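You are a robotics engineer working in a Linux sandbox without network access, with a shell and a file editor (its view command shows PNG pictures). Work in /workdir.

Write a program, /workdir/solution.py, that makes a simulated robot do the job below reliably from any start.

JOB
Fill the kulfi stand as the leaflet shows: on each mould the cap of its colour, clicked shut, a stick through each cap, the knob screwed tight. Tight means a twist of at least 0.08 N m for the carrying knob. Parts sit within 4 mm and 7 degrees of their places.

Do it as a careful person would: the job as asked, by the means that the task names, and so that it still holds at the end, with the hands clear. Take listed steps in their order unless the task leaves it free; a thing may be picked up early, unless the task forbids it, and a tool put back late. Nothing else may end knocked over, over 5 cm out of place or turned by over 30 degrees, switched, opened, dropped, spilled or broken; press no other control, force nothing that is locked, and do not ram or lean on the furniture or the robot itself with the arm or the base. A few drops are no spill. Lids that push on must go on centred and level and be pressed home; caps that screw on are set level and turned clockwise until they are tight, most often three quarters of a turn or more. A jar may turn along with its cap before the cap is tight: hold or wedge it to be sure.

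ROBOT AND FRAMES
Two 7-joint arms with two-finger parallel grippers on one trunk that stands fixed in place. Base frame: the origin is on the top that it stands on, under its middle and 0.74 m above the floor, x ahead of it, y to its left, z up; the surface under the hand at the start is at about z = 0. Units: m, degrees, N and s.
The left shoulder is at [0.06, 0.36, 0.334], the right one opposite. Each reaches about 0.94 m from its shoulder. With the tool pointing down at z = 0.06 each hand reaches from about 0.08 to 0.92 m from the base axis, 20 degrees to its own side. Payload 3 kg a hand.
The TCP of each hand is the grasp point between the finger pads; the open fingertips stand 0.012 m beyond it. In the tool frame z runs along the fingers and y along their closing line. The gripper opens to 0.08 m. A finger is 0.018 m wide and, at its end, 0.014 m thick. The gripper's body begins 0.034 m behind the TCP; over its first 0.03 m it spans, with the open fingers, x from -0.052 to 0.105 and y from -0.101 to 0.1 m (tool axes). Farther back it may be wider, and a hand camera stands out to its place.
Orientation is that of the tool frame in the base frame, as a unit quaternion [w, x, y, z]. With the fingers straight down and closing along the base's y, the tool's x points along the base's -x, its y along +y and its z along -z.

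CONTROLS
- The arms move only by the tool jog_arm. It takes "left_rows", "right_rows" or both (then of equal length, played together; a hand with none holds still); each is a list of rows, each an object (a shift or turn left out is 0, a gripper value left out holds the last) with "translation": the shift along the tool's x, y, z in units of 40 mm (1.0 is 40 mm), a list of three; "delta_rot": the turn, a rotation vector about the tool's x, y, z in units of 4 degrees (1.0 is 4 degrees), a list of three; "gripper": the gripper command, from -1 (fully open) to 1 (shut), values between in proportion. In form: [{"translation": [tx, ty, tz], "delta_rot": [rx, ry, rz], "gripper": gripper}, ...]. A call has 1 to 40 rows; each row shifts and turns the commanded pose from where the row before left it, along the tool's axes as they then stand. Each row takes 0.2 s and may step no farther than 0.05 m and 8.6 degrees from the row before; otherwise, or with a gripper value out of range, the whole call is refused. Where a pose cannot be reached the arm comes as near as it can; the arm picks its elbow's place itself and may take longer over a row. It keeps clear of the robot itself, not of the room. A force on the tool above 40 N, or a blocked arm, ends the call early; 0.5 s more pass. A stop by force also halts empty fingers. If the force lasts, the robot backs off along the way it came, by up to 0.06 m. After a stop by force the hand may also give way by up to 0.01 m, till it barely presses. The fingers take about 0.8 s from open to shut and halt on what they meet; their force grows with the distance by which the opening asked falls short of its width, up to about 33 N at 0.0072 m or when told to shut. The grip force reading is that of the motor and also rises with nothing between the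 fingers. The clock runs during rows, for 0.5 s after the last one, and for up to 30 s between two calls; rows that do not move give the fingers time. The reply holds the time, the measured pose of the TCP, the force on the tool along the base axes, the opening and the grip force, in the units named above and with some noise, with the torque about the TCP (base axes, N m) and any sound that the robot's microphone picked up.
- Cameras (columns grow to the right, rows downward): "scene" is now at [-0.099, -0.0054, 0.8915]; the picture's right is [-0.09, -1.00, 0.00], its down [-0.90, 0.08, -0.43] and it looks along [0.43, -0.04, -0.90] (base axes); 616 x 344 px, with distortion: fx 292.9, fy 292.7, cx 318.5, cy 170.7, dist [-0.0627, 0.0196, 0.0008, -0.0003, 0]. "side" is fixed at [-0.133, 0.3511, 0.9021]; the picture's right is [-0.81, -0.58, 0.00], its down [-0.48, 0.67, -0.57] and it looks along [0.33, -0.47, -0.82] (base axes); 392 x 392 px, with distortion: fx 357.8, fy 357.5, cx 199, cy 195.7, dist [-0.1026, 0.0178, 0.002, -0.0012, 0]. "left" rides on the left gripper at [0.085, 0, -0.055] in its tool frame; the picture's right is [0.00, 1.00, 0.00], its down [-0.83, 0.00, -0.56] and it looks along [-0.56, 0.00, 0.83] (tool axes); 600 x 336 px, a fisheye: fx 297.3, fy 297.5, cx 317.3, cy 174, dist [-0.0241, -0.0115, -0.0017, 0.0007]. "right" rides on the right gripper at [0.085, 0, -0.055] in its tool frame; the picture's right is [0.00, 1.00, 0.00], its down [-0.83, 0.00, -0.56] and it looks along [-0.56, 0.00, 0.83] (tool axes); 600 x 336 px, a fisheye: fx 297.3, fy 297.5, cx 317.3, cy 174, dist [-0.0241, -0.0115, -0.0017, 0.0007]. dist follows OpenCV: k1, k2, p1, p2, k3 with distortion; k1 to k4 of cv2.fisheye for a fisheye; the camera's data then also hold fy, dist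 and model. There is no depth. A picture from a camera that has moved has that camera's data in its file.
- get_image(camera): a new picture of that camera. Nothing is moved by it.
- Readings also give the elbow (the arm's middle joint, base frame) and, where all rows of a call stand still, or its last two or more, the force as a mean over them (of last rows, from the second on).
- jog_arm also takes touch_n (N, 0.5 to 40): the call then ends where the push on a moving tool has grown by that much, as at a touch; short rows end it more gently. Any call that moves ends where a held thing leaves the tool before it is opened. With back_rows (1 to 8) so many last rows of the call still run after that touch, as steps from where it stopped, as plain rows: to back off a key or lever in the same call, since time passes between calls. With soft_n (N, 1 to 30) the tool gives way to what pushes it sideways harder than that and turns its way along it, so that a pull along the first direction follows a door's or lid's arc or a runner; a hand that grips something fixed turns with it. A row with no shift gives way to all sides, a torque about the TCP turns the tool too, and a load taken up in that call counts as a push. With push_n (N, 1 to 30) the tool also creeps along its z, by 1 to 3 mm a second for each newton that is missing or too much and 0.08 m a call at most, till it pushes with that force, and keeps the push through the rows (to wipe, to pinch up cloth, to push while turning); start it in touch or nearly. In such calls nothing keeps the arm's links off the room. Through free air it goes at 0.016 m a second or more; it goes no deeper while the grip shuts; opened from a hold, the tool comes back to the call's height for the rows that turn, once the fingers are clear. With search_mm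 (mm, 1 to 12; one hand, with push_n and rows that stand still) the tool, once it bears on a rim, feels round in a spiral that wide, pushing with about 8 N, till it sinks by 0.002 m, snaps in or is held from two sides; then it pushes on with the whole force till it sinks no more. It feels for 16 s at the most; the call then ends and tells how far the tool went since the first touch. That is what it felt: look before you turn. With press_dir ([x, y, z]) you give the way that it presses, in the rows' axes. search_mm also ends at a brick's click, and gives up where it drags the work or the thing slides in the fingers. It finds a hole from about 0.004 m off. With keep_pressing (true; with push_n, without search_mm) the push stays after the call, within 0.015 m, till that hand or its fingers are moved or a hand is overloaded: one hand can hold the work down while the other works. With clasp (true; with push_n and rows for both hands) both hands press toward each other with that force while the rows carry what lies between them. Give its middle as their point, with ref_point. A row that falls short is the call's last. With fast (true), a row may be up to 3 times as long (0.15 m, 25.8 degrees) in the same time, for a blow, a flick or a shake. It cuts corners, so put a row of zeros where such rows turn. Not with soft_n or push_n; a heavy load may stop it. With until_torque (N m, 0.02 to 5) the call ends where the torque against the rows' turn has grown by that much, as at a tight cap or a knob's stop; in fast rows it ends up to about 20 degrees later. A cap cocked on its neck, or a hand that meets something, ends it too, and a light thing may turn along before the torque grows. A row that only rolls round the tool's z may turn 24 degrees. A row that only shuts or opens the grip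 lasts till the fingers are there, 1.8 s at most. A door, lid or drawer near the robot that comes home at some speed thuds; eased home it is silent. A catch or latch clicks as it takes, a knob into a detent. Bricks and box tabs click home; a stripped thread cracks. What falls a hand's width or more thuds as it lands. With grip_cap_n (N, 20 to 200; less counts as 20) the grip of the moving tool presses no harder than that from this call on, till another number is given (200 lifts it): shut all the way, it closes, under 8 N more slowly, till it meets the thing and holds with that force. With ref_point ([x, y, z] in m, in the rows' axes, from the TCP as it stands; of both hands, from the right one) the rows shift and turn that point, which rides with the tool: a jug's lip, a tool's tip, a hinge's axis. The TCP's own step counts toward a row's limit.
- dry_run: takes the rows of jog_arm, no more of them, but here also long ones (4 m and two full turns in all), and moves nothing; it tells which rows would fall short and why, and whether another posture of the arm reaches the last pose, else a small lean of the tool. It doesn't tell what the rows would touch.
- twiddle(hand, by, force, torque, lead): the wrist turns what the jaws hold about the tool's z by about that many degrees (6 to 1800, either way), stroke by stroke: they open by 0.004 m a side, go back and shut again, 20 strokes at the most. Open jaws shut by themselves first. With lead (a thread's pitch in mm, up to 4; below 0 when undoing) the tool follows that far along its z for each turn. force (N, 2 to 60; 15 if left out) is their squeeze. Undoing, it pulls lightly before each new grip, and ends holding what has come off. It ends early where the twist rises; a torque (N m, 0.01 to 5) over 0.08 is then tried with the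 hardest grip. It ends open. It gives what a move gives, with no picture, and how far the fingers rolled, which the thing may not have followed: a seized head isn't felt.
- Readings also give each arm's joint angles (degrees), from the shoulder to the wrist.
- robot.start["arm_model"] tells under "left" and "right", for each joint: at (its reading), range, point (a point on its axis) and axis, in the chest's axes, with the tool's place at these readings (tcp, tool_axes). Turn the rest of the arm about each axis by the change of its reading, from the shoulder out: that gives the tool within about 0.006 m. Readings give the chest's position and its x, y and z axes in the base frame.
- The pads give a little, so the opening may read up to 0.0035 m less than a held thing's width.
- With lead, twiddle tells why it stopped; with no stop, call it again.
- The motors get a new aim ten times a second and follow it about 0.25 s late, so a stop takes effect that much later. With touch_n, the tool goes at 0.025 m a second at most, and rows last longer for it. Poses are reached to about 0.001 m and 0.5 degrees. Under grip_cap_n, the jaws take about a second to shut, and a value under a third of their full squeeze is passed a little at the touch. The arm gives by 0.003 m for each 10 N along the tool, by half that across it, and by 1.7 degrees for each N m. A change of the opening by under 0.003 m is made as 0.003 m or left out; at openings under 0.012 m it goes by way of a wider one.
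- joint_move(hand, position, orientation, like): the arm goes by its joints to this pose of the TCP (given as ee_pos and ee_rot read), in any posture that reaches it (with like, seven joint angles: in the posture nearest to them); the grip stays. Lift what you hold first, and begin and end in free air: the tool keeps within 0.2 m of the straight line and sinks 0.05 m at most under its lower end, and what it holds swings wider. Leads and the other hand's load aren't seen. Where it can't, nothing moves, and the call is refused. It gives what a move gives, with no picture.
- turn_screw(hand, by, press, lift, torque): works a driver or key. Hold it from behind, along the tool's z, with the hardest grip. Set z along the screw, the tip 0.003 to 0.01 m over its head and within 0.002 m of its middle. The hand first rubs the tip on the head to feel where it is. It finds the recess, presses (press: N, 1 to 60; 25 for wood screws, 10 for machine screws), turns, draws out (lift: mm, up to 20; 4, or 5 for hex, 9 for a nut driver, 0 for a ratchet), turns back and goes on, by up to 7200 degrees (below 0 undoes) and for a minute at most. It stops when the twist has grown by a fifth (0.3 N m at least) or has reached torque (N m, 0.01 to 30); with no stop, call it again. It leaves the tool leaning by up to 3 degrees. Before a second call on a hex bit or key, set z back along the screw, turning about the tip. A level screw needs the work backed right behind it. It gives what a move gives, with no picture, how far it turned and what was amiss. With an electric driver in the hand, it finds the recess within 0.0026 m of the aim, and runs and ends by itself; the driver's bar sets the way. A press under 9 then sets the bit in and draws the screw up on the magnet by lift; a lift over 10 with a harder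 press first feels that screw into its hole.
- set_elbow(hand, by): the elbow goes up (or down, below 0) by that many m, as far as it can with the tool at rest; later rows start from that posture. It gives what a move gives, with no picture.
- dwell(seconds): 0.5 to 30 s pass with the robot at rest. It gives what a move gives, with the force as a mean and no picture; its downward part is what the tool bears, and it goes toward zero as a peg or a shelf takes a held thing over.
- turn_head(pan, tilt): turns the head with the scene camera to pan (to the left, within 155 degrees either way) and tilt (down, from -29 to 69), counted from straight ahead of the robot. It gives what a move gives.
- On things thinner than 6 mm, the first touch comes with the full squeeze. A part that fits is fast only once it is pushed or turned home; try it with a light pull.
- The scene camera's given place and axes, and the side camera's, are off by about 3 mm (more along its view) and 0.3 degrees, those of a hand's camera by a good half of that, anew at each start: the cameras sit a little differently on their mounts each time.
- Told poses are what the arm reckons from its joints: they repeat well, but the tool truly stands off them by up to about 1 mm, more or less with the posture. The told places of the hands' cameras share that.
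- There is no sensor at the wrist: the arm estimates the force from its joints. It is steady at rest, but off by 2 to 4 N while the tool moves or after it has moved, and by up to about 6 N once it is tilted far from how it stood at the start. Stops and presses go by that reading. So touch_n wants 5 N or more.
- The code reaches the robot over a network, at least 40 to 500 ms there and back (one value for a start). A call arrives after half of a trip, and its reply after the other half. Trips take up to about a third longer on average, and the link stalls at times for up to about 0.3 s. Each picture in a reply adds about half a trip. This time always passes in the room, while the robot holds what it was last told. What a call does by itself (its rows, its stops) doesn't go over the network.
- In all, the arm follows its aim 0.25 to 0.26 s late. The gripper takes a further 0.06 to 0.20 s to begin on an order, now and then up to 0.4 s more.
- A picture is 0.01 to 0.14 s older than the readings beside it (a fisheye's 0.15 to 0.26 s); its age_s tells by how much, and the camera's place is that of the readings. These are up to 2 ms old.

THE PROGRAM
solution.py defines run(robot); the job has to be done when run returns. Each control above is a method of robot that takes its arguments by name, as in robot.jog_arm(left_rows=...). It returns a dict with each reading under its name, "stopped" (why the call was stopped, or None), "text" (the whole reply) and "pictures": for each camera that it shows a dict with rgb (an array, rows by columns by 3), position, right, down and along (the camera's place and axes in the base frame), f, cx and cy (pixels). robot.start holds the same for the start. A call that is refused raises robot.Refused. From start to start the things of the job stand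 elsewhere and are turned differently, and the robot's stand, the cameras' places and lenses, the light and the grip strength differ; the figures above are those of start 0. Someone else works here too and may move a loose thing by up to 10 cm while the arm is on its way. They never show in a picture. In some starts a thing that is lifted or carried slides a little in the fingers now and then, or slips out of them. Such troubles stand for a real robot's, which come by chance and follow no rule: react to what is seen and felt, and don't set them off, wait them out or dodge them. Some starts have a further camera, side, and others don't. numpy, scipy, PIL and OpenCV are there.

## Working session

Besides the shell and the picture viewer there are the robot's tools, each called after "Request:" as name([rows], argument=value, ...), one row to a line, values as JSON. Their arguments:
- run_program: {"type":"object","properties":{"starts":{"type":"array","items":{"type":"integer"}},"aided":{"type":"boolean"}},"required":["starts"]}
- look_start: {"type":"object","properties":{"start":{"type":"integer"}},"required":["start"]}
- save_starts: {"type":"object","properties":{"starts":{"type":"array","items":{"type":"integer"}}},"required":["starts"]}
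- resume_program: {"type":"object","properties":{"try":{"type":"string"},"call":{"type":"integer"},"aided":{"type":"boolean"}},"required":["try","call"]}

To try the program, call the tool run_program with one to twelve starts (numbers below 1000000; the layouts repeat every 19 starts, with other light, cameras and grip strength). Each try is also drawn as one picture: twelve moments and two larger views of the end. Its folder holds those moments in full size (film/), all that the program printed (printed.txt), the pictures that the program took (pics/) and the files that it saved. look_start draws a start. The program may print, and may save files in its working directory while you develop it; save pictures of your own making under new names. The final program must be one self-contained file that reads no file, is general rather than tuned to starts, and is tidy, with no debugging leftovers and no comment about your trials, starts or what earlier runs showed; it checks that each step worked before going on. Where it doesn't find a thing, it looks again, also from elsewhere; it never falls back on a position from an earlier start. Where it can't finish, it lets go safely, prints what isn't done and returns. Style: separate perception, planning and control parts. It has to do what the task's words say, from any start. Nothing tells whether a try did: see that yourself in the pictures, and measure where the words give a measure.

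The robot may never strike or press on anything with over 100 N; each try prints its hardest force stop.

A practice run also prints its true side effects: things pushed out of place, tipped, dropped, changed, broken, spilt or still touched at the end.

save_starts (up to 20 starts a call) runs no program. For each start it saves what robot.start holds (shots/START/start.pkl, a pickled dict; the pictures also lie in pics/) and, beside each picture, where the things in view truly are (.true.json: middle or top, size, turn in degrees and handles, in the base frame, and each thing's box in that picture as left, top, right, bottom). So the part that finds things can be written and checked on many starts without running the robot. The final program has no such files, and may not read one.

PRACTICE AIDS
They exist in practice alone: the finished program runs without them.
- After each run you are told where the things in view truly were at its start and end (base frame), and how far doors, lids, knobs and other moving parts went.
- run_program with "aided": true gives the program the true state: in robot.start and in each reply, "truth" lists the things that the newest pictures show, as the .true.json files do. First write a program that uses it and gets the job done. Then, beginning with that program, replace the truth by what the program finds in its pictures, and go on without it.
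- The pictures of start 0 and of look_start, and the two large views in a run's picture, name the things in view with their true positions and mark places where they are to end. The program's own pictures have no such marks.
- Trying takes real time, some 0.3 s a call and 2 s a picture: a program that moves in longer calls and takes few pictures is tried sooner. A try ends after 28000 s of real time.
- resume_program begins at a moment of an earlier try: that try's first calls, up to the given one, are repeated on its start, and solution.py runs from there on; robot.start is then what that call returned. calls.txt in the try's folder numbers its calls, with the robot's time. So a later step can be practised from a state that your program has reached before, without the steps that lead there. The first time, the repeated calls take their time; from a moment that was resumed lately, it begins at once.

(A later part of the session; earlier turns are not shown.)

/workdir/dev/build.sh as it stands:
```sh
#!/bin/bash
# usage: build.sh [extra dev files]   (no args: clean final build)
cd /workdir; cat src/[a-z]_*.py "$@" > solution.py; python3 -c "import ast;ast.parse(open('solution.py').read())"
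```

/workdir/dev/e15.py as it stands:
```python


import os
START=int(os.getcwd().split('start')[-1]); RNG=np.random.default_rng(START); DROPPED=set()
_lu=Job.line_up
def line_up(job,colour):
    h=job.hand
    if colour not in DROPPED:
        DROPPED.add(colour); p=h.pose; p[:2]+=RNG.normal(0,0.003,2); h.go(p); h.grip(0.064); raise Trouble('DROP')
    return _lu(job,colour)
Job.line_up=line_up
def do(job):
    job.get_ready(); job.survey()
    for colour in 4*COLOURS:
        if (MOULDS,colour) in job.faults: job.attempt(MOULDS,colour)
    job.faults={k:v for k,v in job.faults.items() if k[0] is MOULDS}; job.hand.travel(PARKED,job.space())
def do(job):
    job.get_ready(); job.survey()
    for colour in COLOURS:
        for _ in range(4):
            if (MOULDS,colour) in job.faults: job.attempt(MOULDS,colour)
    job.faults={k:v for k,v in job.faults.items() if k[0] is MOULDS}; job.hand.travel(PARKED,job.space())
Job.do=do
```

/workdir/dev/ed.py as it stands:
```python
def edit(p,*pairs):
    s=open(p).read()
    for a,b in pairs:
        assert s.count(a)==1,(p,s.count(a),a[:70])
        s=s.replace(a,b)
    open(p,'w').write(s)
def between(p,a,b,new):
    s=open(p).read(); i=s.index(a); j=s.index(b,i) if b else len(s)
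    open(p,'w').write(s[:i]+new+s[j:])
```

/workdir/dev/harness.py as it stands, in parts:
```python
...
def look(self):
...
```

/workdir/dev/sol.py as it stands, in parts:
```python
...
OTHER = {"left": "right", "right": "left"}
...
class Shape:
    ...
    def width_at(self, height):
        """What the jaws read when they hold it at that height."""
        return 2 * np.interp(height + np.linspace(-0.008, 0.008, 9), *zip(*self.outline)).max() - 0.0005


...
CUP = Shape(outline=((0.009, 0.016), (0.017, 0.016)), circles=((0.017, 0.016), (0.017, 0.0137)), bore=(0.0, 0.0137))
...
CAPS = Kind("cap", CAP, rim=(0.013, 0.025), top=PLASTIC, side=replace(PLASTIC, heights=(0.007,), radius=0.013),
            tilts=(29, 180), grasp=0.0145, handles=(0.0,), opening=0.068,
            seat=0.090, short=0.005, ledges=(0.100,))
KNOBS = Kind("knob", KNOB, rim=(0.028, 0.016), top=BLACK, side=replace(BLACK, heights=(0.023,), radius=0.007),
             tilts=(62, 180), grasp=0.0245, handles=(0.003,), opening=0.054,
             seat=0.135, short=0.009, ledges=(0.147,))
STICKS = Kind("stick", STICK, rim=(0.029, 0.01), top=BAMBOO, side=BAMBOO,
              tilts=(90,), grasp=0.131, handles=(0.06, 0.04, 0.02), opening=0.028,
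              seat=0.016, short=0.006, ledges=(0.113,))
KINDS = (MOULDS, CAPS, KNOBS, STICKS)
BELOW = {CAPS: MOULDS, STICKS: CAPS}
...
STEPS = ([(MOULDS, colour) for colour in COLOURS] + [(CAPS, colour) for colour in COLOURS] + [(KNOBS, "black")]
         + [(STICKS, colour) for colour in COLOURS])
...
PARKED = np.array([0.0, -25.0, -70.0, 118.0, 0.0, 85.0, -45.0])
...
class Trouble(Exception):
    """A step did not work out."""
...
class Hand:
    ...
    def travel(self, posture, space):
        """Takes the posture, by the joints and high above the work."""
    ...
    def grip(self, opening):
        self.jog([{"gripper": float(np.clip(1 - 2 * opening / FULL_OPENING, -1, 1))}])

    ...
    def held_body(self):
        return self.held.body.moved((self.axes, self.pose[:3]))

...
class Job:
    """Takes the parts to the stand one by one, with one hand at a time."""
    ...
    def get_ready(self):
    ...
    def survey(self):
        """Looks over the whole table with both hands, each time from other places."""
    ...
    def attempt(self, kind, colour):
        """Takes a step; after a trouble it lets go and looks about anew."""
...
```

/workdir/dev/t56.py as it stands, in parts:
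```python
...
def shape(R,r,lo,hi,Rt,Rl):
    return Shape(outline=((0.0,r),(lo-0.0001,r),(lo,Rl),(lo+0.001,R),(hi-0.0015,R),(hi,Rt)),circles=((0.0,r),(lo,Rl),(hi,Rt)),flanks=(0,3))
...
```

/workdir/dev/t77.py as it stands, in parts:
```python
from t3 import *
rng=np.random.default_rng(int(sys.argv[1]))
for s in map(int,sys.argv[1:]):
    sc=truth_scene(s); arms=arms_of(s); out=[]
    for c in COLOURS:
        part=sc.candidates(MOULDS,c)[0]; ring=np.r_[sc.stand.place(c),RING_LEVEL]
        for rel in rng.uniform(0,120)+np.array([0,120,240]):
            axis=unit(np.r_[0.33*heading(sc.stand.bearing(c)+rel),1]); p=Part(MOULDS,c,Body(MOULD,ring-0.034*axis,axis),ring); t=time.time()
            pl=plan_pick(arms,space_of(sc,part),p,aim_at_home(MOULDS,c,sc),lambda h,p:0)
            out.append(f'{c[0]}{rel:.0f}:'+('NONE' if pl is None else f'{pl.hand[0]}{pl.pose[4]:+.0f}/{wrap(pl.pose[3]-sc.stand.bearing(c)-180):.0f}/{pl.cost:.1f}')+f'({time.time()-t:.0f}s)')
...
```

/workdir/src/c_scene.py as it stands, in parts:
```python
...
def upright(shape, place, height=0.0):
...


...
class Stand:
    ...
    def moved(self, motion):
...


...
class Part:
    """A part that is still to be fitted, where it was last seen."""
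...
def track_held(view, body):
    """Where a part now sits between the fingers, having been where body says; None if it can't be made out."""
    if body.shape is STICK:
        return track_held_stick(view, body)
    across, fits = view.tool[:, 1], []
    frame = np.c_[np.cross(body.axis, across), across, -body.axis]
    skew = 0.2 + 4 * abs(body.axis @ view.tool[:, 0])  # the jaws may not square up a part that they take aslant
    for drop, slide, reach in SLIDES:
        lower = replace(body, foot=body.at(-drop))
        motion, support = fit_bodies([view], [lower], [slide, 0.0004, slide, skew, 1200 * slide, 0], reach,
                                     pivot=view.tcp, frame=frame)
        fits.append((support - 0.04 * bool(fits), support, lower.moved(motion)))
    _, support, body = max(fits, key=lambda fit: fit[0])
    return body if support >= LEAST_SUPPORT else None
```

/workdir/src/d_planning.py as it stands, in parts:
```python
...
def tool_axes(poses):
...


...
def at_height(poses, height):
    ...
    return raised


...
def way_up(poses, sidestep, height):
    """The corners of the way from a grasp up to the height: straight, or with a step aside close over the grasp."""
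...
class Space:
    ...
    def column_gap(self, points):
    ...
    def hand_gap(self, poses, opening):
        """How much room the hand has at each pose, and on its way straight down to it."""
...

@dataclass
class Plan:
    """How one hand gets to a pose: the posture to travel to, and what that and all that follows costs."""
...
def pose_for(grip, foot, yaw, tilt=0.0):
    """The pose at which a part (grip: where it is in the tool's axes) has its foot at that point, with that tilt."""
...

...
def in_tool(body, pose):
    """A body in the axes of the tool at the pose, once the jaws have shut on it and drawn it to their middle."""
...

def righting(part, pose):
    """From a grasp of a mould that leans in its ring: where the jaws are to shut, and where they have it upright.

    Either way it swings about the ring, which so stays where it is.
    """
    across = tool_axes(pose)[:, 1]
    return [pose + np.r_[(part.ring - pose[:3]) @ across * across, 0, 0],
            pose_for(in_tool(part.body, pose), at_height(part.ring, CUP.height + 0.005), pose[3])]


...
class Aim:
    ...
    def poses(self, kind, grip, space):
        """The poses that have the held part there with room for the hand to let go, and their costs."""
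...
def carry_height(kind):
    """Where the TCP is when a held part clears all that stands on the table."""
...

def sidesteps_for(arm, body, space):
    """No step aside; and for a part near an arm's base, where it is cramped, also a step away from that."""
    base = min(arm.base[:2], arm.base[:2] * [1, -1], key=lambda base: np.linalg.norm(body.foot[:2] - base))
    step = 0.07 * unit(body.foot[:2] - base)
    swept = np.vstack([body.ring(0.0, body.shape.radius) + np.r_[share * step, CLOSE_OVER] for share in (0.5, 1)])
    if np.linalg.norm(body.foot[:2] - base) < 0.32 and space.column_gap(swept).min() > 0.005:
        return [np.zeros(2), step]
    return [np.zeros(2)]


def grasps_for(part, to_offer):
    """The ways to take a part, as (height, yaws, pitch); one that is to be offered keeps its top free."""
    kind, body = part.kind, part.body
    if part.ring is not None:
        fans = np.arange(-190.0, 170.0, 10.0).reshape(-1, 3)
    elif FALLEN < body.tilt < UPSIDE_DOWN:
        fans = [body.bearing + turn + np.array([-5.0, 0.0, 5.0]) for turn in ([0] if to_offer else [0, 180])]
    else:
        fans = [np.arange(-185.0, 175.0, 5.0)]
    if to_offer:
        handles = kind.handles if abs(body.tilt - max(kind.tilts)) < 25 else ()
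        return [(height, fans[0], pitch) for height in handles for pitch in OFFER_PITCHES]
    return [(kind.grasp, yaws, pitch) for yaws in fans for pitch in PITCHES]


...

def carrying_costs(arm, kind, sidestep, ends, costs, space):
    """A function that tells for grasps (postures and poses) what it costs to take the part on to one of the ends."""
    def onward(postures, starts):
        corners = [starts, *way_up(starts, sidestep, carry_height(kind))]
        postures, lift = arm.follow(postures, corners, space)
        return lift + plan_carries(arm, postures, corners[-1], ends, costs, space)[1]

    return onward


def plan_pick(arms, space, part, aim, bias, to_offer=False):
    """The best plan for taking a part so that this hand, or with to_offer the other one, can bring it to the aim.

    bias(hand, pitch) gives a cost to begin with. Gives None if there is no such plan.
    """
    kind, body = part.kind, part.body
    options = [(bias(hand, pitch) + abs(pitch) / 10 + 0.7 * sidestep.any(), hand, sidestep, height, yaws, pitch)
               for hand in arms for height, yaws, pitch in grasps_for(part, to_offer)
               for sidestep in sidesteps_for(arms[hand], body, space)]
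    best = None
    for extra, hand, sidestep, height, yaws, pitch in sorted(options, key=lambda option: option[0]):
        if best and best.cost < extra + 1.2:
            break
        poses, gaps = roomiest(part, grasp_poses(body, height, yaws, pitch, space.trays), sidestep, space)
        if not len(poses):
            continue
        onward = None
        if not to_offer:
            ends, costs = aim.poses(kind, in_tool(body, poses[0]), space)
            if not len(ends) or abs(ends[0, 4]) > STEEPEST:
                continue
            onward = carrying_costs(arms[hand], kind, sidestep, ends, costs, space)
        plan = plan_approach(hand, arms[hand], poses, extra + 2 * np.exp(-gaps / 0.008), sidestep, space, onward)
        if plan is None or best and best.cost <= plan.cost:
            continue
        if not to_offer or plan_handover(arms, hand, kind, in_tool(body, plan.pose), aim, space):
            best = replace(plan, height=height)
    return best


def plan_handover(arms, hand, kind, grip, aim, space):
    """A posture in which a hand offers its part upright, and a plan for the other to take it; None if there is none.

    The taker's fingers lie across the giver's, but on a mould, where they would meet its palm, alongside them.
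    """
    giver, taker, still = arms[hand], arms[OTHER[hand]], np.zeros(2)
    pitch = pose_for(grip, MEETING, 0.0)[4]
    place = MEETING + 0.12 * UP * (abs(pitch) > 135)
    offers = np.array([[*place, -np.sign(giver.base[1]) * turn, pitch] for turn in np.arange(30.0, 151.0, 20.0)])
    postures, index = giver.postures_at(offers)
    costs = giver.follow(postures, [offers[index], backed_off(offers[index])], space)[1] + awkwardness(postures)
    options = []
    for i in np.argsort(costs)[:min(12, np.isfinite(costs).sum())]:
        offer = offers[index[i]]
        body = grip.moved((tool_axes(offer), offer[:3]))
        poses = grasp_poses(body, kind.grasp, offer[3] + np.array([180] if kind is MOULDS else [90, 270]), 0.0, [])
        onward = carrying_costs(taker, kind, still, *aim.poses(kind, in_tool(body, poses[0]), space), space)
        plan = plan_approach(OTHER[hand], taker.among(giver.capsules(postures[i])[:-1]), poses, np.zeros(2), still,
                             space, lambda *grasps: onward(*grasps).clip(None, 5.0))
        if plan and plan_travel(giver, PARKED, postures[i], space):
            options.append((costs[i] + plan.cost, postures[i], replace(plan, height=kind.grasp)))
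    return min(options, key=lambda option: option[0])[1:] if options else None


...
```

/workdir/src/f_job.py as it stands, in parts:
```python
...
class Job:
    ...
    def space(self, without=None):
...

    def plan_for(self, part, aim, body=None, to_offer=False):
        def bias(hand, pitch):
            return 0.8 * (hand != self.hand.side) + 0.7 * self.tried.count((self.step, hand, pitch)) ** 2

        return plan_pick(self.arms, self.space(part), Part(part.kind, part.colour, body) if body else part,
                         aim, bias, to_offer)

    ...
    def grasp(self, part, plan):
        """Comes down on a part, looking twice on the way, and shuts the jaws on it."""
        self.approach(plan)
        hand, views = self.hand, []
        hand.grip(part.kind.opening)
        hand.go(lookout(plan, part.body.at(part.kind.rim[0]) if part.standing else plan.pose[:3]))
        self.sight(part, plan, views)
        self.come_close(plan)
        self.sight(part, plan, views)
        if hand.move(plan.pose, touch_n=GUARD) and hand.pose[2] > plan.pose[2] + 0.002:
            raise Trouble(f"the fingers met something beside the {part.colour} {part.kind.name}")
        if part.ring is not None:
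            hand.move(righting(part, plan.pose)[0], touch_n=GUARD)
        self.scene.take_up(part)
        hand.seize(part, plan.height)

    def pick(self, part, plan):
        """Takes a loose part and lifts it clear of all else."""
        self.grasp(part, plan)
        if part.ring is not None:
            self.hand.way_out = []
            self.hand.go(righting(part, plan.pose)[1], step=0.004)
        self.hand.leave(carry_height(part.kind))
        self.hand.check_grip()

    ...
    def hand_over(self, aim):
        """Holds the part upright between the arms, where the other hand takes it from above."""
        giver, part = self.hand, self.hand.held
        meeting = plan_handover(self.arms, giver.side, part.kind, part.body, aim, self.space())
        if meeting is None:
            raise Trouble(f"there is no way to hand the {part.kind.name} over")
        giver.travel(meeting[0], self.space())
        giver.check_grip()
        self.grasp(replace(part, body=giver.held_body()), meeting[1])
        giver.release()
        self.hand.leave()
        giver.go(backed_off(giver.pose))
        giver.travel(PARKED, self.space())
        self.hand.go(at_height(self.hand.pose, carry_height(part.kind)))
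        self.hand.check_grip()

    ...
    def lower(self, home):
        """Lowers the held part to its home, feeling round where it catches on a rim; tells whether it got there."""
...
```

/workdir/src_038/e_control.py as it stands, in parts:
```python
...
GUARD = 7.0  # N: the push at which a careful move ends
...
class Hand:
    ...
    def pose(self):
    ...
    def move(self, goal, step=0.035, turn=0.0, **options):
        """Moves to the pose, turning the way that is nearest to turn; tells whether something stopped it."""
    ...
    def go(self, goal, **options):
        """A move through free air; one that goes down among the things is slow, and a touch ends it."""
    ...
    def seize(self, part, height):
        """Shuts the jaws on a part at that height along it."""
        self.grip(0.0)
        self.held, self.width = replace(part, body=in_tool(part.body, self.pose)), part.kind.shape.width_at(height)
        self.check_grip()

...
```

```bash
cd /workdir; python3 - <<'EOF'
import sys; sys.path.insert(0,'dev')
from ed import *
edit('src/c_scene.py',("fits.append((support - 0.04 * bool(fits), support, lower.moved(motion)))","fits.append((support - 0.04 * bool(fits) - 7 * drop, support, lower.moved(motion)))"))
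between('src/d_planning.py','def righting(part, pose):','@dataclass\nclass Aim','''def righting(part, poses):
    """From grasps of a mould that leans in its ring: where the jaws are to shut, and where they then have it upright.

    Both moves swing it about the ring, which so stays where it is. For any other part there are no such poses.
    """
    if part.ring is None:
        return []
    across, squared = tool_axes(poses)[..., 1], poses.copy()
    squared[:, :3] += ((part.ring - poses[:, :3]) * across).sum(1, keepdims=True) * across
    foot = at_height(part.ring, CUP.height + 0.005)
    return [squared, np.array([pose_for(in_tool(part.body, pose), foot, pose[3]) for pose in poses])]


''')
edit('src/d_planning.py',
('''def sidesteps_for(arm, body, space):
    """No step aside; and for a part near an arm's base, where it is cramped, also a step away from that."""
''','''def sidesteps_for(arm, part, space):
    """No step aside; and for a part near an arm's base, where it is cramped, also a step away from that."""
    body = part.body
'''),
('''    if np.linalg.norm(body.foot[:2] - base) < 0.32 and space.column_gap(swept).min() > 0.005:''',
'''    if part.ring is None and np.linalg.norm(body.foot[:2] - base) < 0.32 and space.column_gap(swept).min() > 0.005:'''),
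('sidesteps_for(arms[hand], body, space)','sidesteps_for(arms[hand], part, space)'),
('''    if part.ring is not None:
        passed += list(np.stack([righting(part, pose) for pose in poses], 1))
    gaps = np.min([space.hand_gap(each, part.kind.opening) for each in passed], 0)
''','''    gaps = np.min([space.hand_gap(each, part.kind.opening) for each in passed + righting(part, poses)], 0)
'''),
('def carrying_costs(arm, kind, sidestep','def carrying_costs(arm, part, sidestep'),
('''        corners = [starts, *way_up(starts, sidestep, carry_height(kind))]
''','''        corners = [starts, *righting(part, starts)]
        corners += way_up(corners[-1], sidestep, carry_height(part.kind))
'''),
('carrying_costs(arms[hand], kind, sidestep','carrying_costs(arms[hand], part, sidestep'),
('plan_handover(arms, hand, kind, in_tool(body, plan.pose), aim, space)','plan_handover(arms, hand, replace(part, body=in_tool(body, plan.pose)), aim, space)'),
('def plan_handover(arms, hand, kind, grip, aim, space):','def plan_handover(arms, hand, held, aim, space):'),
('''    giver, taker, still = arms[hand], arms[OTHER[hand]], np.zeros(2)
''','''    giver, taker, kind, grip, still = arms[hand], arms[OTHER[hand]], held.kind, held.body, np.zeros(2)
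'''),
('carrying_costs(taker, kind, still','carrying_costs(taker, held, still'))
edit('src/e_control.py',('''        self.held, self.width = replace(part, body=in_tool(part.body, self.pose)), part.kind.shape.width_at(height)
''','''        self.held = Part(part.kind, part.colour, in_tool(part.body, self.pose))
        self.width = part.kind.shape.width_at(height)
'''))
edit('src/f_job.py',
('plan_handover(self.arms, giver.side, part.kind, part.body, aim,','plan_handover(self.arms, giver.side, part, aim,'),
('''    def plan_for(self, part, aim, body=None, to_offer=False):
''','''    def plan_for(self, part, aim, body=None, to_offer=False):
        """The best plan for taking a part to the aim, from where it is or else from where that body is."""
'''),
('''        return plan_pick(self.arms, self.space(part), Part(part.kind, part.colour, body) if body else part,
                         aim, bias, to_offer)''','''        taken = Part(part.kind, part.colour, body) if body else part
        return plan_pick(self.arms, self.space(part), taken, aim, bias, to_offer)'''),
('hand.move(righting(part, plan.pose)[0], touch_n=GUARD)','hand.move(righting(part, plan.pose[None])[0][0], touch_n=GUARD)'),
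('''            self.hand.way_out = []
            self.hand.go(righting(part, plan.pose)[1], step=0.004)
''','''            self.hand.go(righting(part, plan.pose[None])[1][0], step=0.004)
'''))
EOF
grep -n "plan_pick\|plan_handover" dev/t74.py | cut -c1-160
export OMP_NUM_THREADS=1 OPENBLAS_NUM_THREADS=1; (timeout 550 python3 dev/t77.py 0 3 4 > /tmp/a &  sleep 2; timeout 550 python3 dev/t77.py 10 12 16 >/tmp/b; wait); cat /tmp/a /tmp/b | sed 's/([0-9]*s)//g'
```

```text
13:    how='take'; pl=plan_pick(arms,sp,KNOBS,part.body,aim,bias,part.fallen)
17:            if pl is None and (part.fallen or not lying): how=name; pl=plan_pick(arms,sp,KNOBS,part.body,aim_at_rest(place,lying and part.body),bias)
0 y76:l+0/-13/1.3 y196:r-20/-13/8.1 y316:l+0/-133/1.3 g32:l-14/45/4.0 g152:l-20/15/4.1 g272:l-14/15/3.4 p5:l-14/43/2.3 p125:l-14/33/2.6 p245:l-14/43/2.5 w2:l-14/41/2.4 w122:l-14/1/2.2 w242:l-14/1/2.4 p98:l+0/-1/1.2 p218:NONE p338:l-14/-1/2.8
3 y110:l-14/-2/2.3 y230:l-14/-12/2.8 y350:l+14/-132/2.6 g73:r-14/-4/2.3 g193:r-20/6/4.1 g313:r+0/46/1.2 p88:l+0/-6/1.1 p208:l-14/44/3.0 p328:l+0/44/0.9 w65:l-14/-8/2.0 w185:l-20/12/3.2 w305:l+0/42/0.9 p112:l-14/0/2.5 p232:NONE p352:l-14/0/2.7
4 y98:l+0/7/1.1 y218:l-26/-63/5.8 y338:l-14/-43/2.6 g0:r-14/45/2.2 g120:r-14/15/2.2 g240:r-14/5/2.6 p103:l-14/3/2.1 p223:l-14/3/3.2 p343:l+0/43/1.2 w4:l-14/41/2.5 w124:l-14/1/2.3 w244:l-14/1/2.5 p88:l+0/-1/1.0 p208:NONE p328:l-14/9/2.8
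10 y115:r-14/8/2.3 y235:r-14/-22/3.1 y355:r-14/48/2.5 g25:r-14/46/2.6 g145:r-14/16/3.0 g265:r+0/-4/1.0 p99:r+0/4/1.2 p219:l-14/4/2.7 p339:r+0/44/1.2 w18:r-14/-8/2.6 w138:r-14/2/2.4 w258:l-14/2/2.2 p62:r-14/-10/3.3 p182:NONE p302:r-14/-10/3.7
12 y16:r+14/130/2.6 y136:r-20/60/3.6 y256:r+0/-10/1.3 g83:r+0/-2/1.1 g203:r-20/48/3.7 g323:r+0/48/1.2 p101:l+0/6/1.2 p221:l-14/6/2.7 p341:l-14/46/2.1 w51:l-14/-16/2.5 w171:r-20/14/3.1 w291:l-14/4/2.2 p115:r-14/-8/4.6 p235:r-20/2/6.3 p355:r-20/-8/5.2
16 y99:r+0/6/1.1 y219:r-14/-14/3.1 y339:r-14/46/2.2 g41:r-14/-16/2.4 g161:r-20/14/3.4 g281:r+0/4/1.2 p69:l-14/12/2.3 p189:l-20/12/3.2 p309:l+0/42/1.0 w90:r+0/0/1.0 w210:r-20/10/3.0 w330:l+0/40/1.6 p99:r-14/-2/4.3 p219:NONE p339:r-26/-22/5.2
```

```bash
cd /workdir; dev/build.sh dev/harness.py dev/e15.py; awk 'length>124{print FILENAME": "FNR": "length}' src/*.py
```

```text
(no output)
```

Request:
run_program(starts=[118,114,124,126], aided=true)

```text
start 118: the program ran to its end; ended at 646 s after 375 calls; force stops 0; side effects: ku malai was dropped, not set down; ku rose was dropped, not set down; ku pista was dropped, not set down; ku mango was dropped, not set down; ku jamun was dropped, not set down; picture: runs/041_start118/film.png
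truly, at the start (base frame, m): kulfi stand middle [0.422, 0.033, 0.074], turned -87.0 degrees; mango mould middle [0.287, 0.214, 0.048], turned -91.0 degrees; bamboo stick middle [0.454, -0.173, 0.074], turned -88.0 degrees; pista mould middle [0.43, 0.371, 0.048], turned -91.0 degrees; bamboo stick middle [0.456, -0.223, 0.074], turned -88.0 degrees; rose mould middle [0.363, 0.283, 0.048], turned -91.0 degrees; bamboo stick middle [0.458, -0.273, 0.074], turned -88.0 degrees; malai mould middle [0.471, 0.219, 0.048], turned -145.0 degrees; bamboo stick middle [0.46, -0.323, 0.074], turned -88.0 degrees; jamun mould middle [0.241, 0.395, 0.048], turned 15.0 degrees; bamboo stick middle [0.462, -0.373, 0.074], turned -88.0 degrees; yellow mould cap middle [0.357, -0.257, 0.016], turned -88.0 degrees; green mould cap middle [0.268, -0.266, 0.016], turned -88.0 degrees; pink mould cap middle [0.359, -0.172, 0.016], turned -88.0 degrees; white mould cap middle [0.269, -0.181, 0.016], turned -88.0 degrees; purple mould cap middle [0.276, -0.351, 0.016], turned -88.0 degrees
truly, at the end (base frame, m): kulfi stand middle [0.422, 0.033, 0.074], turned -87.0 degrees; mango mould middle [0.358, 0.029, 0.056], turned -51.0 degrees; bamboo stick middle [0.454, -0.173, 0.074], turned -88.0 degrees; pista mould middle [0.406, -0.03, 0.056], turned -69.0 degrees; bamboo stick middle [0.456, -0.223, 0.074], turned -88.0 degrees; rose mould middle [0.476, -0.002, 0.056], turned -134.0 degrees; bamboo stick middle [0.458, -0.273, 0.074], turned -88.0 degrees; malai mould middle [0.472, 0.073, 0.056], turned -155.0 degrees; bamboo stick middle [0.46, -0.323, 0.074], turned -88.0 degrees; jamun mould middle [0.399, 0.093, 0.056], turned 120.0 degrees; bamboo stick middle [0.462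, -0.373, 0.074], turned -88.0 degrees; yellow mould cap middle [0.357, -0.257, 0.016], turned -88.0 degrees; green mould cap middle [0.268, -0.266, 0.016], turned -88.0 degrees; pink mould cap middle [0.359, -0.172, 0.016], turned -88.0 degrees; white mould cap middle [0.269, -0.181, 0.016], turned -88.0 degrees; purple mould cap middle [0.276, -0.351, 0.016], turned -88.0 degrees
yellow mould: DROP; looking again
green mould: DROP; looking again
pink mould: DROP; looking again
white mould: DROP; looking again
purple mould: DROP; looking again

start 114: the program ran to its end; ended at 661 s after 390 calls; force stops 0; side effects: ku jamun was dropped, not set down; ku mango was dropped, not set down; ku malai was dropped, not set down; ku rose was dropped, not set down; ku pista was dropped, not set down; picture: runs/041_start114/film.png
truly, at the start (base frame, m): kulfi stand middle [0.342, -0.079, 0.074], turned -169.0 degrees; mango mould middle [0.303, 0.115, 0.048], turned -90.0 degrees; bamboo stick middle [0.426, -0.292, 0.074], turned -83.0 degrees; pista mould middle [0.443, 0.275, 0.048], turned -90.0 degrees; bamboo stick middle [0.433, -0.341, 0.074], turned -83.0 degrees; rose mould middle [0.378, 0.185, 0.048], turned -90.0 degrees; bamboo stick middle [0.439, -0.391, 0.074], turned -83.0 degrees; malai mould middle [0.448, 0.115, 0.048], turned 121.0 degrees; bamboo stick middle [0.445, -0.441, 0.074], turned -83.0 degrees; jamun mould middle [0.164, 0.201, 0.044], turned 107.0 degrees; bamboo stick middle [0.451, -0.49, 0.074], turned -83.0 degrees; yellow mould cap middle [0.337, -0.383, 0.016], turned -83.0 degrees; green mould cap middle [0.248, -0.399, 0.016], turned -83.0 degrees; pink mould cap middle [0.332, -0.298, 0.016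], turned -83.0 degrees; white mould cap middle [0.243, -0.314, 0.016], turned -83.0 degrees; purple mould cap middle [0.264, -0.483, 0.016], turned -83.0 degrees
truly, at the end (base frame, m): kulfi stand middle [0.342, -0.079, 0.074], turned -169.0 degrees; mango mould middle [0.278, -0.071, 0.056], turned -55.0 degrees; bamboo stick middle [0.426, -0.292, 0.074], turned -83.0 degrees; pista mould middle [0.314, -0.137, 0.056], turned -84.0 degrees; bamboo stick middle [0.433, -0.341, 0.074], turned -83.0 degrees; rose mould middle [0.389, -0.123, 0.056], turned -157.0 degrees; bamboo stick middle [0.439, -0.391, 0.074], turned -83.0 degrees; malai mould middle [0.399, -0.047, 0.056], turned 116.0 degrees; bamboo stick middle [0.445, -0.441, 0.074], turned -83.0 degrees; jamun mould middle [0.33, -0.015, 0.056], turned -139.0 degrees; bamboo stick middle [0.451, -0.49, 0.074], turned -83.0 degrees; yellow mould cap middle [0.337, -0.383, 0.016], turned -83.0 degrees; green mould cap middle [0.248, -0.399, 0.016], turned -83.0 degrees; pink mould cap middle [0.332, -0.298, 0.016], turned -83.0 degrees; white mould cap middle [0.243, -0.314, 0.016], turned -83.0 degrees; purple mould cap middle [0.264, -0.483, 0.016], turned -83.0 degrees
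yellow mould: DROP; looking again
green mould: DROP; looking again
pink mould: DROP; looking again
white mould: DROP; looking again
purple mould: DROP; looking again

start 124: the program ran to its end; ended at 670 s after 391 calls; force stops 0; side effects: ku rose was dropped, not set down; ku malai was dropped, not set down; ku pista was dropped, not set down; ku jamun was dropped, not set down; ku mango was dropped, not set down; picture: runs/041_start124/film.png
truly, at the start (base frame, m): kulfi stand middle [0.34, 0.108, 0.074], turned -16.0 degrees; mango mould middle [0.253, 0.315, 0.048], turned -90.0 degrees; bamboo stick middle [0.405, -0.086, 0.074], turned -89.0 degrees; pista mould middle [0.393, 0.475, 0.048], turned -90.0 degrees; bamboo stick middle [0.406, -0.136, 0.074], turned -89.0 degrees; rose mould middle [0.328, 0.385, 0.048], turned -90.0 degrees; bamboo stick middle [0.407, -0.186, 0.074], turned -89.0 degrees; malai mould middle [0.451, 0.319, 0.048], turned -77.0 degrees; bamboo stick middle [0.408, -0.236, 0.074], turned -89.0 degrees; jamun mould middle [0.271, 0.413, 0.048], turned 95.0 degrees; bamboo stick middle [0.409, -0.286, 0.074], turned -89.0 degrees; yellow mould cap middle [0.306, -0.168, 0.016], turned -89.0 degrees; green mould cap middle [0.217, -0.175, 0.016], turned -89.0 degrees; pink mould cap middle [0.31, -0.083, 0.016], turned -89.0 degrees; white mould cap middle [0.22, -0.09, 0.016], turned -89.0 degrees; purple mould cap middle [0.223, -0.26, 0.016], turned -89.0 degrees
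truly, at the end (base frame, m): kulfi stand middle [0.34, 0.108, 0.074], turned -16.0 degrees; mango mould middle [0.275, 0.106, 0.056], turned 71.0 degrees; bamboo stick middle [0.405, -0.086, 0.074], turned -89.0 degrees; pista mould middle [0.322, 0.046, 0.056], turned -149.0 degrees; bamboo stick middle [0.406, -0.136, 0.074], turned -89.0 degrees; rose mould middle [0.392, 0.073, 0.056], turned -104.0 degrees; bamboo stick middle [0.407, -0.186, 0.074], turned -89.0 degrees; malai mould middle [0.39, 0.148, 0.056], turned 174.0 degrees; bamboo stick middle [0.408, -0.236, 0.074], turned -89.0 degrees; jamun mould middle [0.318, 0.169, 0.056], turned -96.0 degrees; bamboo stick middle [0.409, -0.286, 0.074], turned -89.0 degrees; yellow mould cap middle [0.306, -0.168, 0.016], turned -89.0 degrees; green mould cap middle [0.217, -0.175, 0.016], turned -89.0 degrees; pink mould cap middle [0.31, -0.083, 0.016], turned -89.0 degrees; white mould cap middle [0.22, -0.09, 0.016], turned -89.0 degrees; purple mould cap middle [0.223, -0.26, 0.016], turned -89.0 degrees
yellow mould: DROP; looking again
green mould: DROP; looking again
pink mould: DROP; looking again
white mould: DROP; looking again
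purple mould: DROP; looking again

start 126: the program ran to its end; ended at 781 s after 453 calls; force stops 0; side effects: ku malai was dropped, not set down; ku rose was dropped, not set down; ku jamun was dropped, not set down; ku pista was dropped, not set down; ku mango was dropped, not set down; picture: runs/041_start126/film.png
truly, at the start (base frame, m): kulfi stand middle [0.34, 0.064, 0.074], turned -70.0 degrees; mango mould middle [0.303, 0.265, 0.048], turned -90.0 degrees; bamboo stick middle [0.423, -0.142, 0.074], turned -91.0 degrees; pista mould middle [0.443, 0.425, 0.048], turned -90.0 degrees; bamboo stick middle [0.422, -0.192, 0.074], turned -91.0 degrees; rose mould middle [0.378, 0.335, 0.048], turned -90.0 degrees; bamboo stick middle [0.422, -0.242, 0.074], turned -91.0 degrees; malai mould middle [0.463, 0.255, 0.048], turned -90.0 degrees; bamboo stick middle [0.421, -0.292, 0.074], turned -91.0 degrees; jamun mould middle [0.321, 0.473, 0.048], turned -13.0 degrees; bamboo stick middle [0.421, -0.342, 0.074], turned -91.0 degrees; yellow mould cap middle [0.322, -0.221, 0.016], turned -91.0 degrees; green mould cap middle [0.232, -0.225, 0.016], turned -91.0 degrees; pink mould cap middle [0.328, -0.136, 0.016], turned -91.0 degrees; white mould cap middle [0.238, -0.14, 0.016], turned -91.0 degrees; purple mould cap middle [0.236, -0.31, 0.016], turned -91.0 degrees
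truly, at the end (base frame, m): kulfi stand middle [0.34, 0.064, 0.074], turned -70.0 degrees; mango mould middle [0.28, 0.042, 0.056], turned -115.0 degrees; bamboo stick middle [0.423, -0.142, 0.074], turned -91.0 degrees; pista mould middle [0.342, 0.001, 0.056], turned 166.0 degrees; bamboo stick middle [0.422, -0.192, 0.074], turned -91.0 degrees; rose mould middle [0.402, 0.046, 0.056], turned -88.0 degrees; bamboo stick middle [0.422, -0.242, 0.074], turned -91.0 degrees; malai mould middle [0.377, 0.117, 0.056], turned -94.0 degrees; bamboo stick middle [0.421, -0.292, 0.074], turned -91.0 degrees; jamun mould middle [0.301, 0.116, 0.056], turned -95.0 degrees; bamboo stick middle [0.421, -0.342, 0.074], turned -91.0 degrees; yellow mould cap middle [0.322, -0.221, 0.016], turned -91.0 degrees; green mould cap middle [0.232, -0.225, 0.016], turned -91.0 degrees; pink mould cap middle [0.328, -0.136, 0.016], turned -91.0 degrees; white mould cap middle [0.238, -0.14, 0.016], turned -91.0 degrees; purple mould cap middle [0.236, -0.31, 0.016], turned -91.0 degrees
yellow mould: DROP; looking again
green mould: DROP; looking again
pink mould: DROP; looking again
white mould: DROP; looking again
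purple mould: DROP; looking again
purple mould: the left hand was stopped: stopped in row 6 (left hand): the held thing left the tool; the commanded pose is now the measured one; looking again
purple mould: the right hand was stopped: stopped in row 4 (right hand): the held thing left the tool; the commanded pose is now the measured one; looking again
```

```bash
cd /workdir; cat > dev/e16.py <<'EOF'


import os
START=int(os.getcwd().split('start')[-1]); RNG=np.random.default_rng(START); DROPPED=set()
WHICH=[CAPS] if START%2 else [KNOBS,STICKS]
_lu=Job.line_up
def line_up(job,colour):
    h=job.hand; k=h.held.kind
    if k in WHICH and (k,colour) not in DROPPED and (k is not STICKS or colour in('green','white')):
        DROPPED.add((k,colour)); p=h.pose
        if RNG.random()<0.4: p=_lu(job,colour); p=h.pose
        else: p[:2]+=RNG.normal(0,0.002,2); h.go(p)
        z=h.held_body().foot[2]; h.grip(k.opening); h.look(); raise Trouble(f'DROP from {z:.3f}')
    return _lu(job,colour)
Job.line_up=line_up
def do(job):
    job.get_ready(); job.survey()
    for kind in KINDS[:2] if START%2 else KINDS:
        for colour in [c for k,c in STEPS if k is kind]:
            for _ in range(3):
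                if (kind,colour) in job.faults and (BELOW.get(kind),colour) not in job.faults: job.attempt(kind,colour)
    job.faults={k:v for k,v in job.faults.items() if k[0] in WHICH}; job.hand.travel(PARKED,job.space())
Job.do=do
EOF
dev/build.sh dev/harness.py dev/e16.py
```

```text
(no output)
```

Request:
run_program(starts=[123,125,127,122,130], aided=true)

```text
start 123: the program ran to its end; ended at 855 s after 491 calls; force stops 0; side effects: none; picture: runs/042_start123/film.png
truly, at the start (base frame, m): kulfi stand middle [0.421, 0.008, 0.074], turned -83.0 degrees; mango mould middle [0.296, 0.194, 0.048], turned -87.0 degrees; bamboo stick middle [0.414, -0.182, 0.074], turned -83.0 degrees; pista mould middle [0.427, 0.361, 0.048], turned -87.0 degrees; bamboo stick middle [0.419, -0.232, 0.074], turned -83.0 degrees; rose mould middle [0.367, 0.268, 0.048], turned -87.0 degrees; bamboo stick middle [0.425, -0.282, 0.074], turned -83.0 degrees; malai mould middle [0.461, 0.167, 0.048], turned 63.0 degrees; bamboo stick middle [0.431, -0.331, 0.074], turned -83.0 degrees; jamun mould middle [0.241, 0.344, 0.048], turned 160.0 degrees; bamboo stick middle [0.437, -0.381, 0.074], turned -83.0 degrees; yellow mould cap middle [0.324, -0.273, 0.016], turned -83.0 degrees; green mould cap middle [0.235, -0.289, 0.016], turned -83.0 degrees; pink mould cap middle [0.319, -0.188, 0.016], turned -83.0 degrees; white mould cap middle [0.23, -0.204, 0.016], turned -83.0 degrees; purple mould cap middle [0.249, -0.372, 0.016], turned -83.0 degrees
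truly, at the end (base frame, m): kulfi stand middle [0.421, 0.007, 0.074], turned -83.0 degrees; mango mould middle [0.358, 0.0, 0.056], turned -95.0 degrees; bamboo stick middle [0.414, -0.182, 0.074], turned -83.0 degrees; pista mould middle [0.41, -0.056, 0.056], turned -108.0 degrees; bamboo stick middle [0.419, -0.232, 0.074], turned -83.0 degrees; rose mould middle [0.478, -0.024, 0.056], turned -116.0 degrees; bamboo stick middle [0.425, -0.282, 0.074], turned -83.0 degrees; malai mould middle [0.469, 0.05, 0.056], turned 75.0 degrees; bamboo stick middle [0.431, -0.331, 0.074], turned -83.0 degrees; jamun mould middle [0.395, 0.066, 0.056], turned -127.0 degrees; bamboo stick middle [0.437, -0.381, 0.074], turned -83.0 degrees; yellow mould cap middle [0.358, 0.0, 0.102], turned -36.0 degrees; green mould cap middle [0.41, -0.056, 0.102], turned -159.0 degrees; pink mould cap middle [0.478, -0.024, 0.102], turned -58.0 degrees; white mould cap middle [0.469, 0.05, 0.102], turned -105.0 degrees; purple mould cap middle [0.395, 0.066, 0.102], turned 50.0 degrees
yellow cap: DROP from 0.184; looking again
green cap: DROP from 0.114; looking again
pink cap: DROP from 0.113; looking again
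white cap: DROP from 0.183; looking again
purple cap: DROP from 0.187; looking again

start 125: the program ran to its end; ended at 1045 s after 570 calls; force stops 0; side effects: none; picture: runs/042_start125/film.png
truly, at the start (base frame, m): kulfi stand middle [0.392, 0.026, 0.074], turned 103.0 degrees; mango mould middle [0.303, 0.215, 0.048], turned -90.0 degrees; bamboo stick middle [0.427, -0.18, 0.074], turned -87.0 degrees; pista mould middle [0.443, 0.375, 0.048], turned -90.0 degrees; bamboo stick middle [0.429, -0.23, 0.074], turned -87.0 degrees; rose mould middle [0.378, 0.285, 0.048], turned -90.0 degrees; bamboo stick middle [0.432, -0.28, 0.074], turned -87.0 degrees; malai mould middle [0.447, 0.222, 0.048], turned 71.0 degrees; bamboo stick middle [0.435, -0.33, 0.074], turned -87.0 degrees; jamun mould middle [0.246, 0.353, 0.048], turned -174.0 degrees; bamboo stick middle [0.438, -0.38, 0.074], turned -87.0 degrees; yellow mould cap middle [0.331, -0.266, 0.016], turned -87.0 degrees; green mould cap middle [0.242, -0.276, 0.016], turned -87.0 degrees; pink mould cap middle [0.332, -0.18, 0.016], turned -87.0 degrees; white mould cap middle [0.242, -0.19, 0.016], turned -87.0 degrees; purple mould cap middle [0.251, -0.36, 0.016], turned -87.0 degrees
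truly, at the end (base frame, m): kulfi stand middle [0.39, 0.026, 0.074], turned 101.0 degrees; mango mould middle [0.332, 0.054, 0.056], turned -101.0 degrees; bamboo stick middle [0.427, -0.18, 0.074], turned -87.0 degrees; pista mould middle [0.346, -0.02, 0.056], turned -82.0 degrees; bamboo stick middle [0.43, -0.23, 0.074], turned -87.0 degrees; rose mould middle [0.421, -0.03, 0.056], turned -91.0 degrees; bamboo stick middle [0.432, -0.28, 0.074], turned -87.0 degrees; malai mould middle [0.453, 0.039, 0.056], turned 67.0 degrees; bamboo stick middle [0.435, -0.33, 0.074], turned -87.0 degrees; jamun mould middle [0.398, 0.09, 0.056], turned -87.0 degrees; bamboo stick middle [0.438, -0.38, 0.074], turned -87.0 degrees; yellow mould cap middle [0.289, 0.042, 0.012], turned -75.0 degrees; green mould cap middle [0.346, -0.02, 0.102], turned 152.0 degrees; pink mould cap middle [0.421, -0.03, 0.102], turned -84.0 degrees; white mould cap middle [0.453, 0.039, 0.102], turned -135.0 degrees; purple mould cap middle [0.398, 0.09, 0.102], turned -76.0 degrees
yellow cap: DROP from 0.186; looking again
yellow cap: there is no way to take the yellow cap; looking again
yellow cap: there is no way to take the yellow cap; looking again
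green cap: DROP from 0.114; looking again
pink cap: DROP from 0.113; looking again
white cap: DROP from 0.183; looking again
purple cap: the purple cap is not where it was; looking again
purple cap: DROP from 0.115; looking again
Not done: yellow cap (there is no way to take the yellow cap)

start 127: the program ran to its end; ended at 1141 s after 562 calls; force stops 0; side effects: none; picture: runs/042_start127/film.png
truly, at the start (base frame, m): kulfi stand middle [0.405, 0.063, 0.074], turned 72.0 degrees; mango mould middle [0.293, 0.273, 0.048], turned -87.0 degrees; bamboo stick middle [0.46, -0.137, 0.074], turned -89.0 degrees; pista mould middle [0.425, 0.44, 0.048], turned -87.0 degrees; bamboo stick middle [0.461, -0.187, 0.074], turned -89.0 degrees; rose mould middle [0.364, 0.347, 0.048], turned -87.0 degrees; bamboo stick middle [0.463, -0.237, 0.074], turned -89.0 degrees; malai mould middle [0.413, 0.265, 0.048], turned -131.0 degrees; bamboo stick middle [0.464, -0.287, 0.074], turned -89.0 degrees; jamun mould middle [0.321, 0.409, 0.048], turned 135.0 degrees; bamboo stick middle [0.465, -0.337, 0.074], turned -89.0 degrees; yellow mould cap middle [0.362, -0.22, 0.016], turned -89.0 degrees; green mould cap middle [0.272, -0.227, 0.016], turned -89.0 degrees; pink mould cap middle [0.365, -0.135, 0.016], turned -89.0 degrees; white mould cap middle [0.275, -0.142, 0.016], turned -89.0 degrees; purple mould cap middle [0.279, -0.312, 0.016], turned -89.0 degrees
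truly, at the end (base frame, m): kulfi stand middle [0.405, 0.063, 0.074], turned 72.0 degrees; mango mould middle [0.343, 0.044, 0.056], turned -104.0 degrees; bamboo stick middle [0.46, -0.137, 0.074], turned -89.0 degrees; pista mould middle [0.406, -0.001, 0.056], turned 149.0 degrees; bamboo stick middle [0.462, -0.187, 0.074], turned -89.0 degrees; rose mould middle [0.466, 0.043, 0.056], turned -90.0 degrees; bamboo stick middle [0.463, -0.237, 0.074], turned -89.0 degrees; malai mould middle [0.443, 0.115, 0.056], turned -117.0 degrees; bamboo stick middle [0.464, -0.287, 0.074], turned -89.0 degrees; jamun mould middle [0.367, 0.115, 0.056], turned -27.0 degrees; bamboo stick middle [0.465, -0.337, 0.074], turned -89.0 degrees; yellow mould cap middle [0.343, 0.044, 0.102], turned -34.0 degrees; green mould cap middle [0.406, -0.001, 0.102], turned 139.0 degrees; pink mould cap middle [0.466, 0.043, 0.102], turned -47.0 degrees; white mould cap middle [0.381, 0.165, 0.012], turned -164.0 degrees; purple mould cap middle [0.367, 0.115, 0.102], turned 14.0 degrees
purple mould: the right hand was stopped: stopped in row 4 (right hand): the held thing left the tool; the commanded pose is now the measured one; looking again
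yellow cap: DROP from 0.114; looking again
green cap: DROP from 0.114; looking again
pink cap: DROP from 0.114; looking again
white cap: DROP from 0.184; looking again
white cap: there is no way to take the white cap; looking again
white cap: there is no way to take the white cap; looking again
purple cap: DROP from 0.184; looking again
Not done: white cap (there is no way to take the white cap)

start 122: the program ran to its end; ended at 1244 s after 763 calls; force stops 0; side effects: none; picture: runs/042_start122/film.png
truly, at the start (base frame, m): kulfi stand middle [0.405, -0.061, 0.074], turned -94.0 degrees; mango mould middle [0.303, 0.165, 0.048], turned -90.0 degrees; bamboo stick middle [0.443, -0.25, 0.074], turned -86.0 degrees; pista mould middle [0.443, 0.325, 0.048], turned -90.0 degrees; bamboo stick middle [0.446, -0.3, 0.074], turned -86.0 degrees; rose mould middle [0.378, 0.235, 0.048], turned -90.0 degrees; bamboo stick middle [0.45, -0.349, 0.074], turned -86.0 degrees; malai mould middle [0.46, 0.137, 0.048], turned 14.0 degrees; bamboo stick middle [0.453, -0.399, 0.074], turned -86.0 degrees; jamun mould middle [0.179, 0.206, 0.044], turned -78.0 degrees; bamboo stick middle [0.457, -0.449, 0.074], turned -86.0 degrees; yellow mould cap middle [0.349, -0.336, 0.016], turned -86.0 degrees; green mould cap middle [0.259, -0.348, 0.016], turned -86.0 degrees; pink mould cap middle [0.348, -0.251, 0.016], turned -86.0 degrees; white mould cap middle [0.258, -0.263, 0.016], turned -86.0 degrees; purple mould cap middle [0.27, -0.432, 0.016], turned -86.0 degrees
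truly, at the end (base frame, m): kulfi stand middle [0.405, -0.061, 0.074], turned -94.0 degrees; mango mould middle [0.341, -0.056, 0.056], turned -94.0 degrees; bamboo stick middle [0.34, -0.056, 0.086], turned -49.0 degrees; pista mould middle [0.381, -0.12, 0.056], turned -82.0 degrees; bamboo stick middle [0.393, -0.07, 0.106], turned 11.0 degrees; rose mould middle [0.454, -0.103, 0.056], turned -69.0 degrees; bamboo stick middle [0.453, -0.103, 0.086], turned -85.0 degrees; malai mould middle [0.46, -0.028, 0.056], turned 12.0 degrees; bamboo stick middle [0.38, -0.12, 0.086], turned -76.0 degrees; jamun mould middle [0.39, 0.001, 0.056], turned 114.0 degrees; bamboo stick middle [0.431, -0.063, 0.049], turned 56.0 degrees; yellow mould cap middle [0.341, -0.056, 0.102], turned -56.0 degrees; green mould cap middle [0.381, -0.12, 0.102], turned -149.0 degrees; pink mould cap middle [0.454, -0.103, 0.102], turned -70.0 degrees; white mould cap middle [0.46, -0.028, 0.102], turned -4.0 degrees; purple mould cap middle [0.39, 0.001, 0.102], turned -37.0 degrees
black knob: DROP from 0.182; looking again
black knob: the knob is not to be seen; looking again
black knob: the knob is not to be seen; looking again
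green stick: DROP from 0.141; looking again
white stick: DROP from 0.186; looking again
white stick: the stick is not to be seen; looking again
white stick: the stick is not to be seen; looking again
purple stick: the stick is not to be seen; looking again
purple stick: the stick is not to be seen; looking again
purple stick: the stick is not to be seen; looking again
Not done: black knob (the knob is not to be seen)
Not done: white stick (the stick is not to be seen)
Not done: purple stick (the stick is not to be seen)

start 130: the program ran to its end; ended at 1537 s after 808 calls; force stops 0; side effects: none; picture: runs/042_start130/film.png
truly, at the start (base frame, m): kulfi stand middle [0.352, 0.122, 0.074], turned -4.0 degrees; mango mould middle [0.283, 0.31, 0.048], turned -90.0 degrees; bamboo stick middle [0.422, -0.08, 0.074], turned -84.0 degrees; pista mould middle [0.422, 0.471, 0.048], turned -90.0 degrees; bamboo stick middle [0.427, -0.13, 0.074], turned -84.0 degrees; rose mould middle [0.358, 0.38, 0.048], turned -90.0 degrees; bamboo stick middle [0.433, -0.179, 0.074], turned -84.0 degrees; malai mould middle [0.4, 0.323, 0.048], turned -95.0 degrees; bamboo stick middle [0.438, -0.229, 0.074], turned -84.0 degrees; jamun mould middle [0.264, 0.429, 0.048], turned -41.0 degrees; bamboo stick middle [0.443, -0.279, 0.074], turned -84.0 degrees; yellow mould cap middle [0.331, -0.17, 0.016], turned -84.0 degrees; green mould cap middle [0.242, -0.184, 0.016], turned -84.0 degrees; pink mould cap middle [0.327, -0.085, 0.016], turned -84.0 degrees; white mould cap middle [0.238, -0.099, 0.016], turned -84.0 degrees; purple mould cap middle [0.256, -0.268, 0.016], turned -84.0 degrees
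truly, at the end (base frame, m): kulfi stand middle [0.352, 0.122, 0.074], turned -4.0 degrees; mango mould middle [0.289, 0.106, 0.056], turned -105.0 degrees; bamboo stick middle [0.289, 0.105, 0.086], turned -127.0 degrees; pista mould middle [0.348, 0.058, 0.056], turned -50.0 degrees; bamboo stick middle [0.368, -0.017, 0.012], turned -117.0 degrees; rose mould middle [0.412, 0.098, 0.056], turned -111.0 degrees; bamboo stick middle [0.413, 0.098, 0.086], turned -67.0 degrees; malai mould middle [0.393, 0.17, 0.056], turned -95.0 degrees; bamboo stick middle [0.348, 0.057, 0.086], turned -92.0 degrees; jamun mould middle [0.318, 0.175, 0.056], turned 114.0 degrees; bamboo stick middle [0.37, 0.118, 0.067], turned -18.0 degrees; yellow mould cap middle [0.289, 0.106, 0.102], turned -35.0 degrees; green mould cap middle [0.348, 0.058, 0.102], turned -37.0 degrees; pink mould cap middle [0.412, 0.098, 0.102], turned -46.0 degrees; white mould cap middle [0.393, 0.17, 0.102], turned -94.0 degrees; purple mould cap middle [0.318, 0.175, 0.102], turned 23.0 degrees
green cap: there is no way to carry the cap; looking again
black knob: DROP from 0.184; looking again
black knob: the knob is not to be seen; looking again
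black knob: the knob is not to be seen; looking again
green stick: DROP from 0.185; looking again
white stick: DROP from 0.141; looking again
white stick: there is no way to take the bamboo stick; looking again
white stick: there is no way to take the bamboo stick; looking again
purple stick: there is no way to take the bamboo stick; looking again
purple stick: there is no way to take the bamboo stick; looking again
purple stick: there is no way to take the bamboo stick; looking again
Not done: black knob (the knob is not to be seen)
Not done: white stick (there is no way to take the bamboo stick)
Not done: purple stick (there is no way to take the bamboo stick)
```

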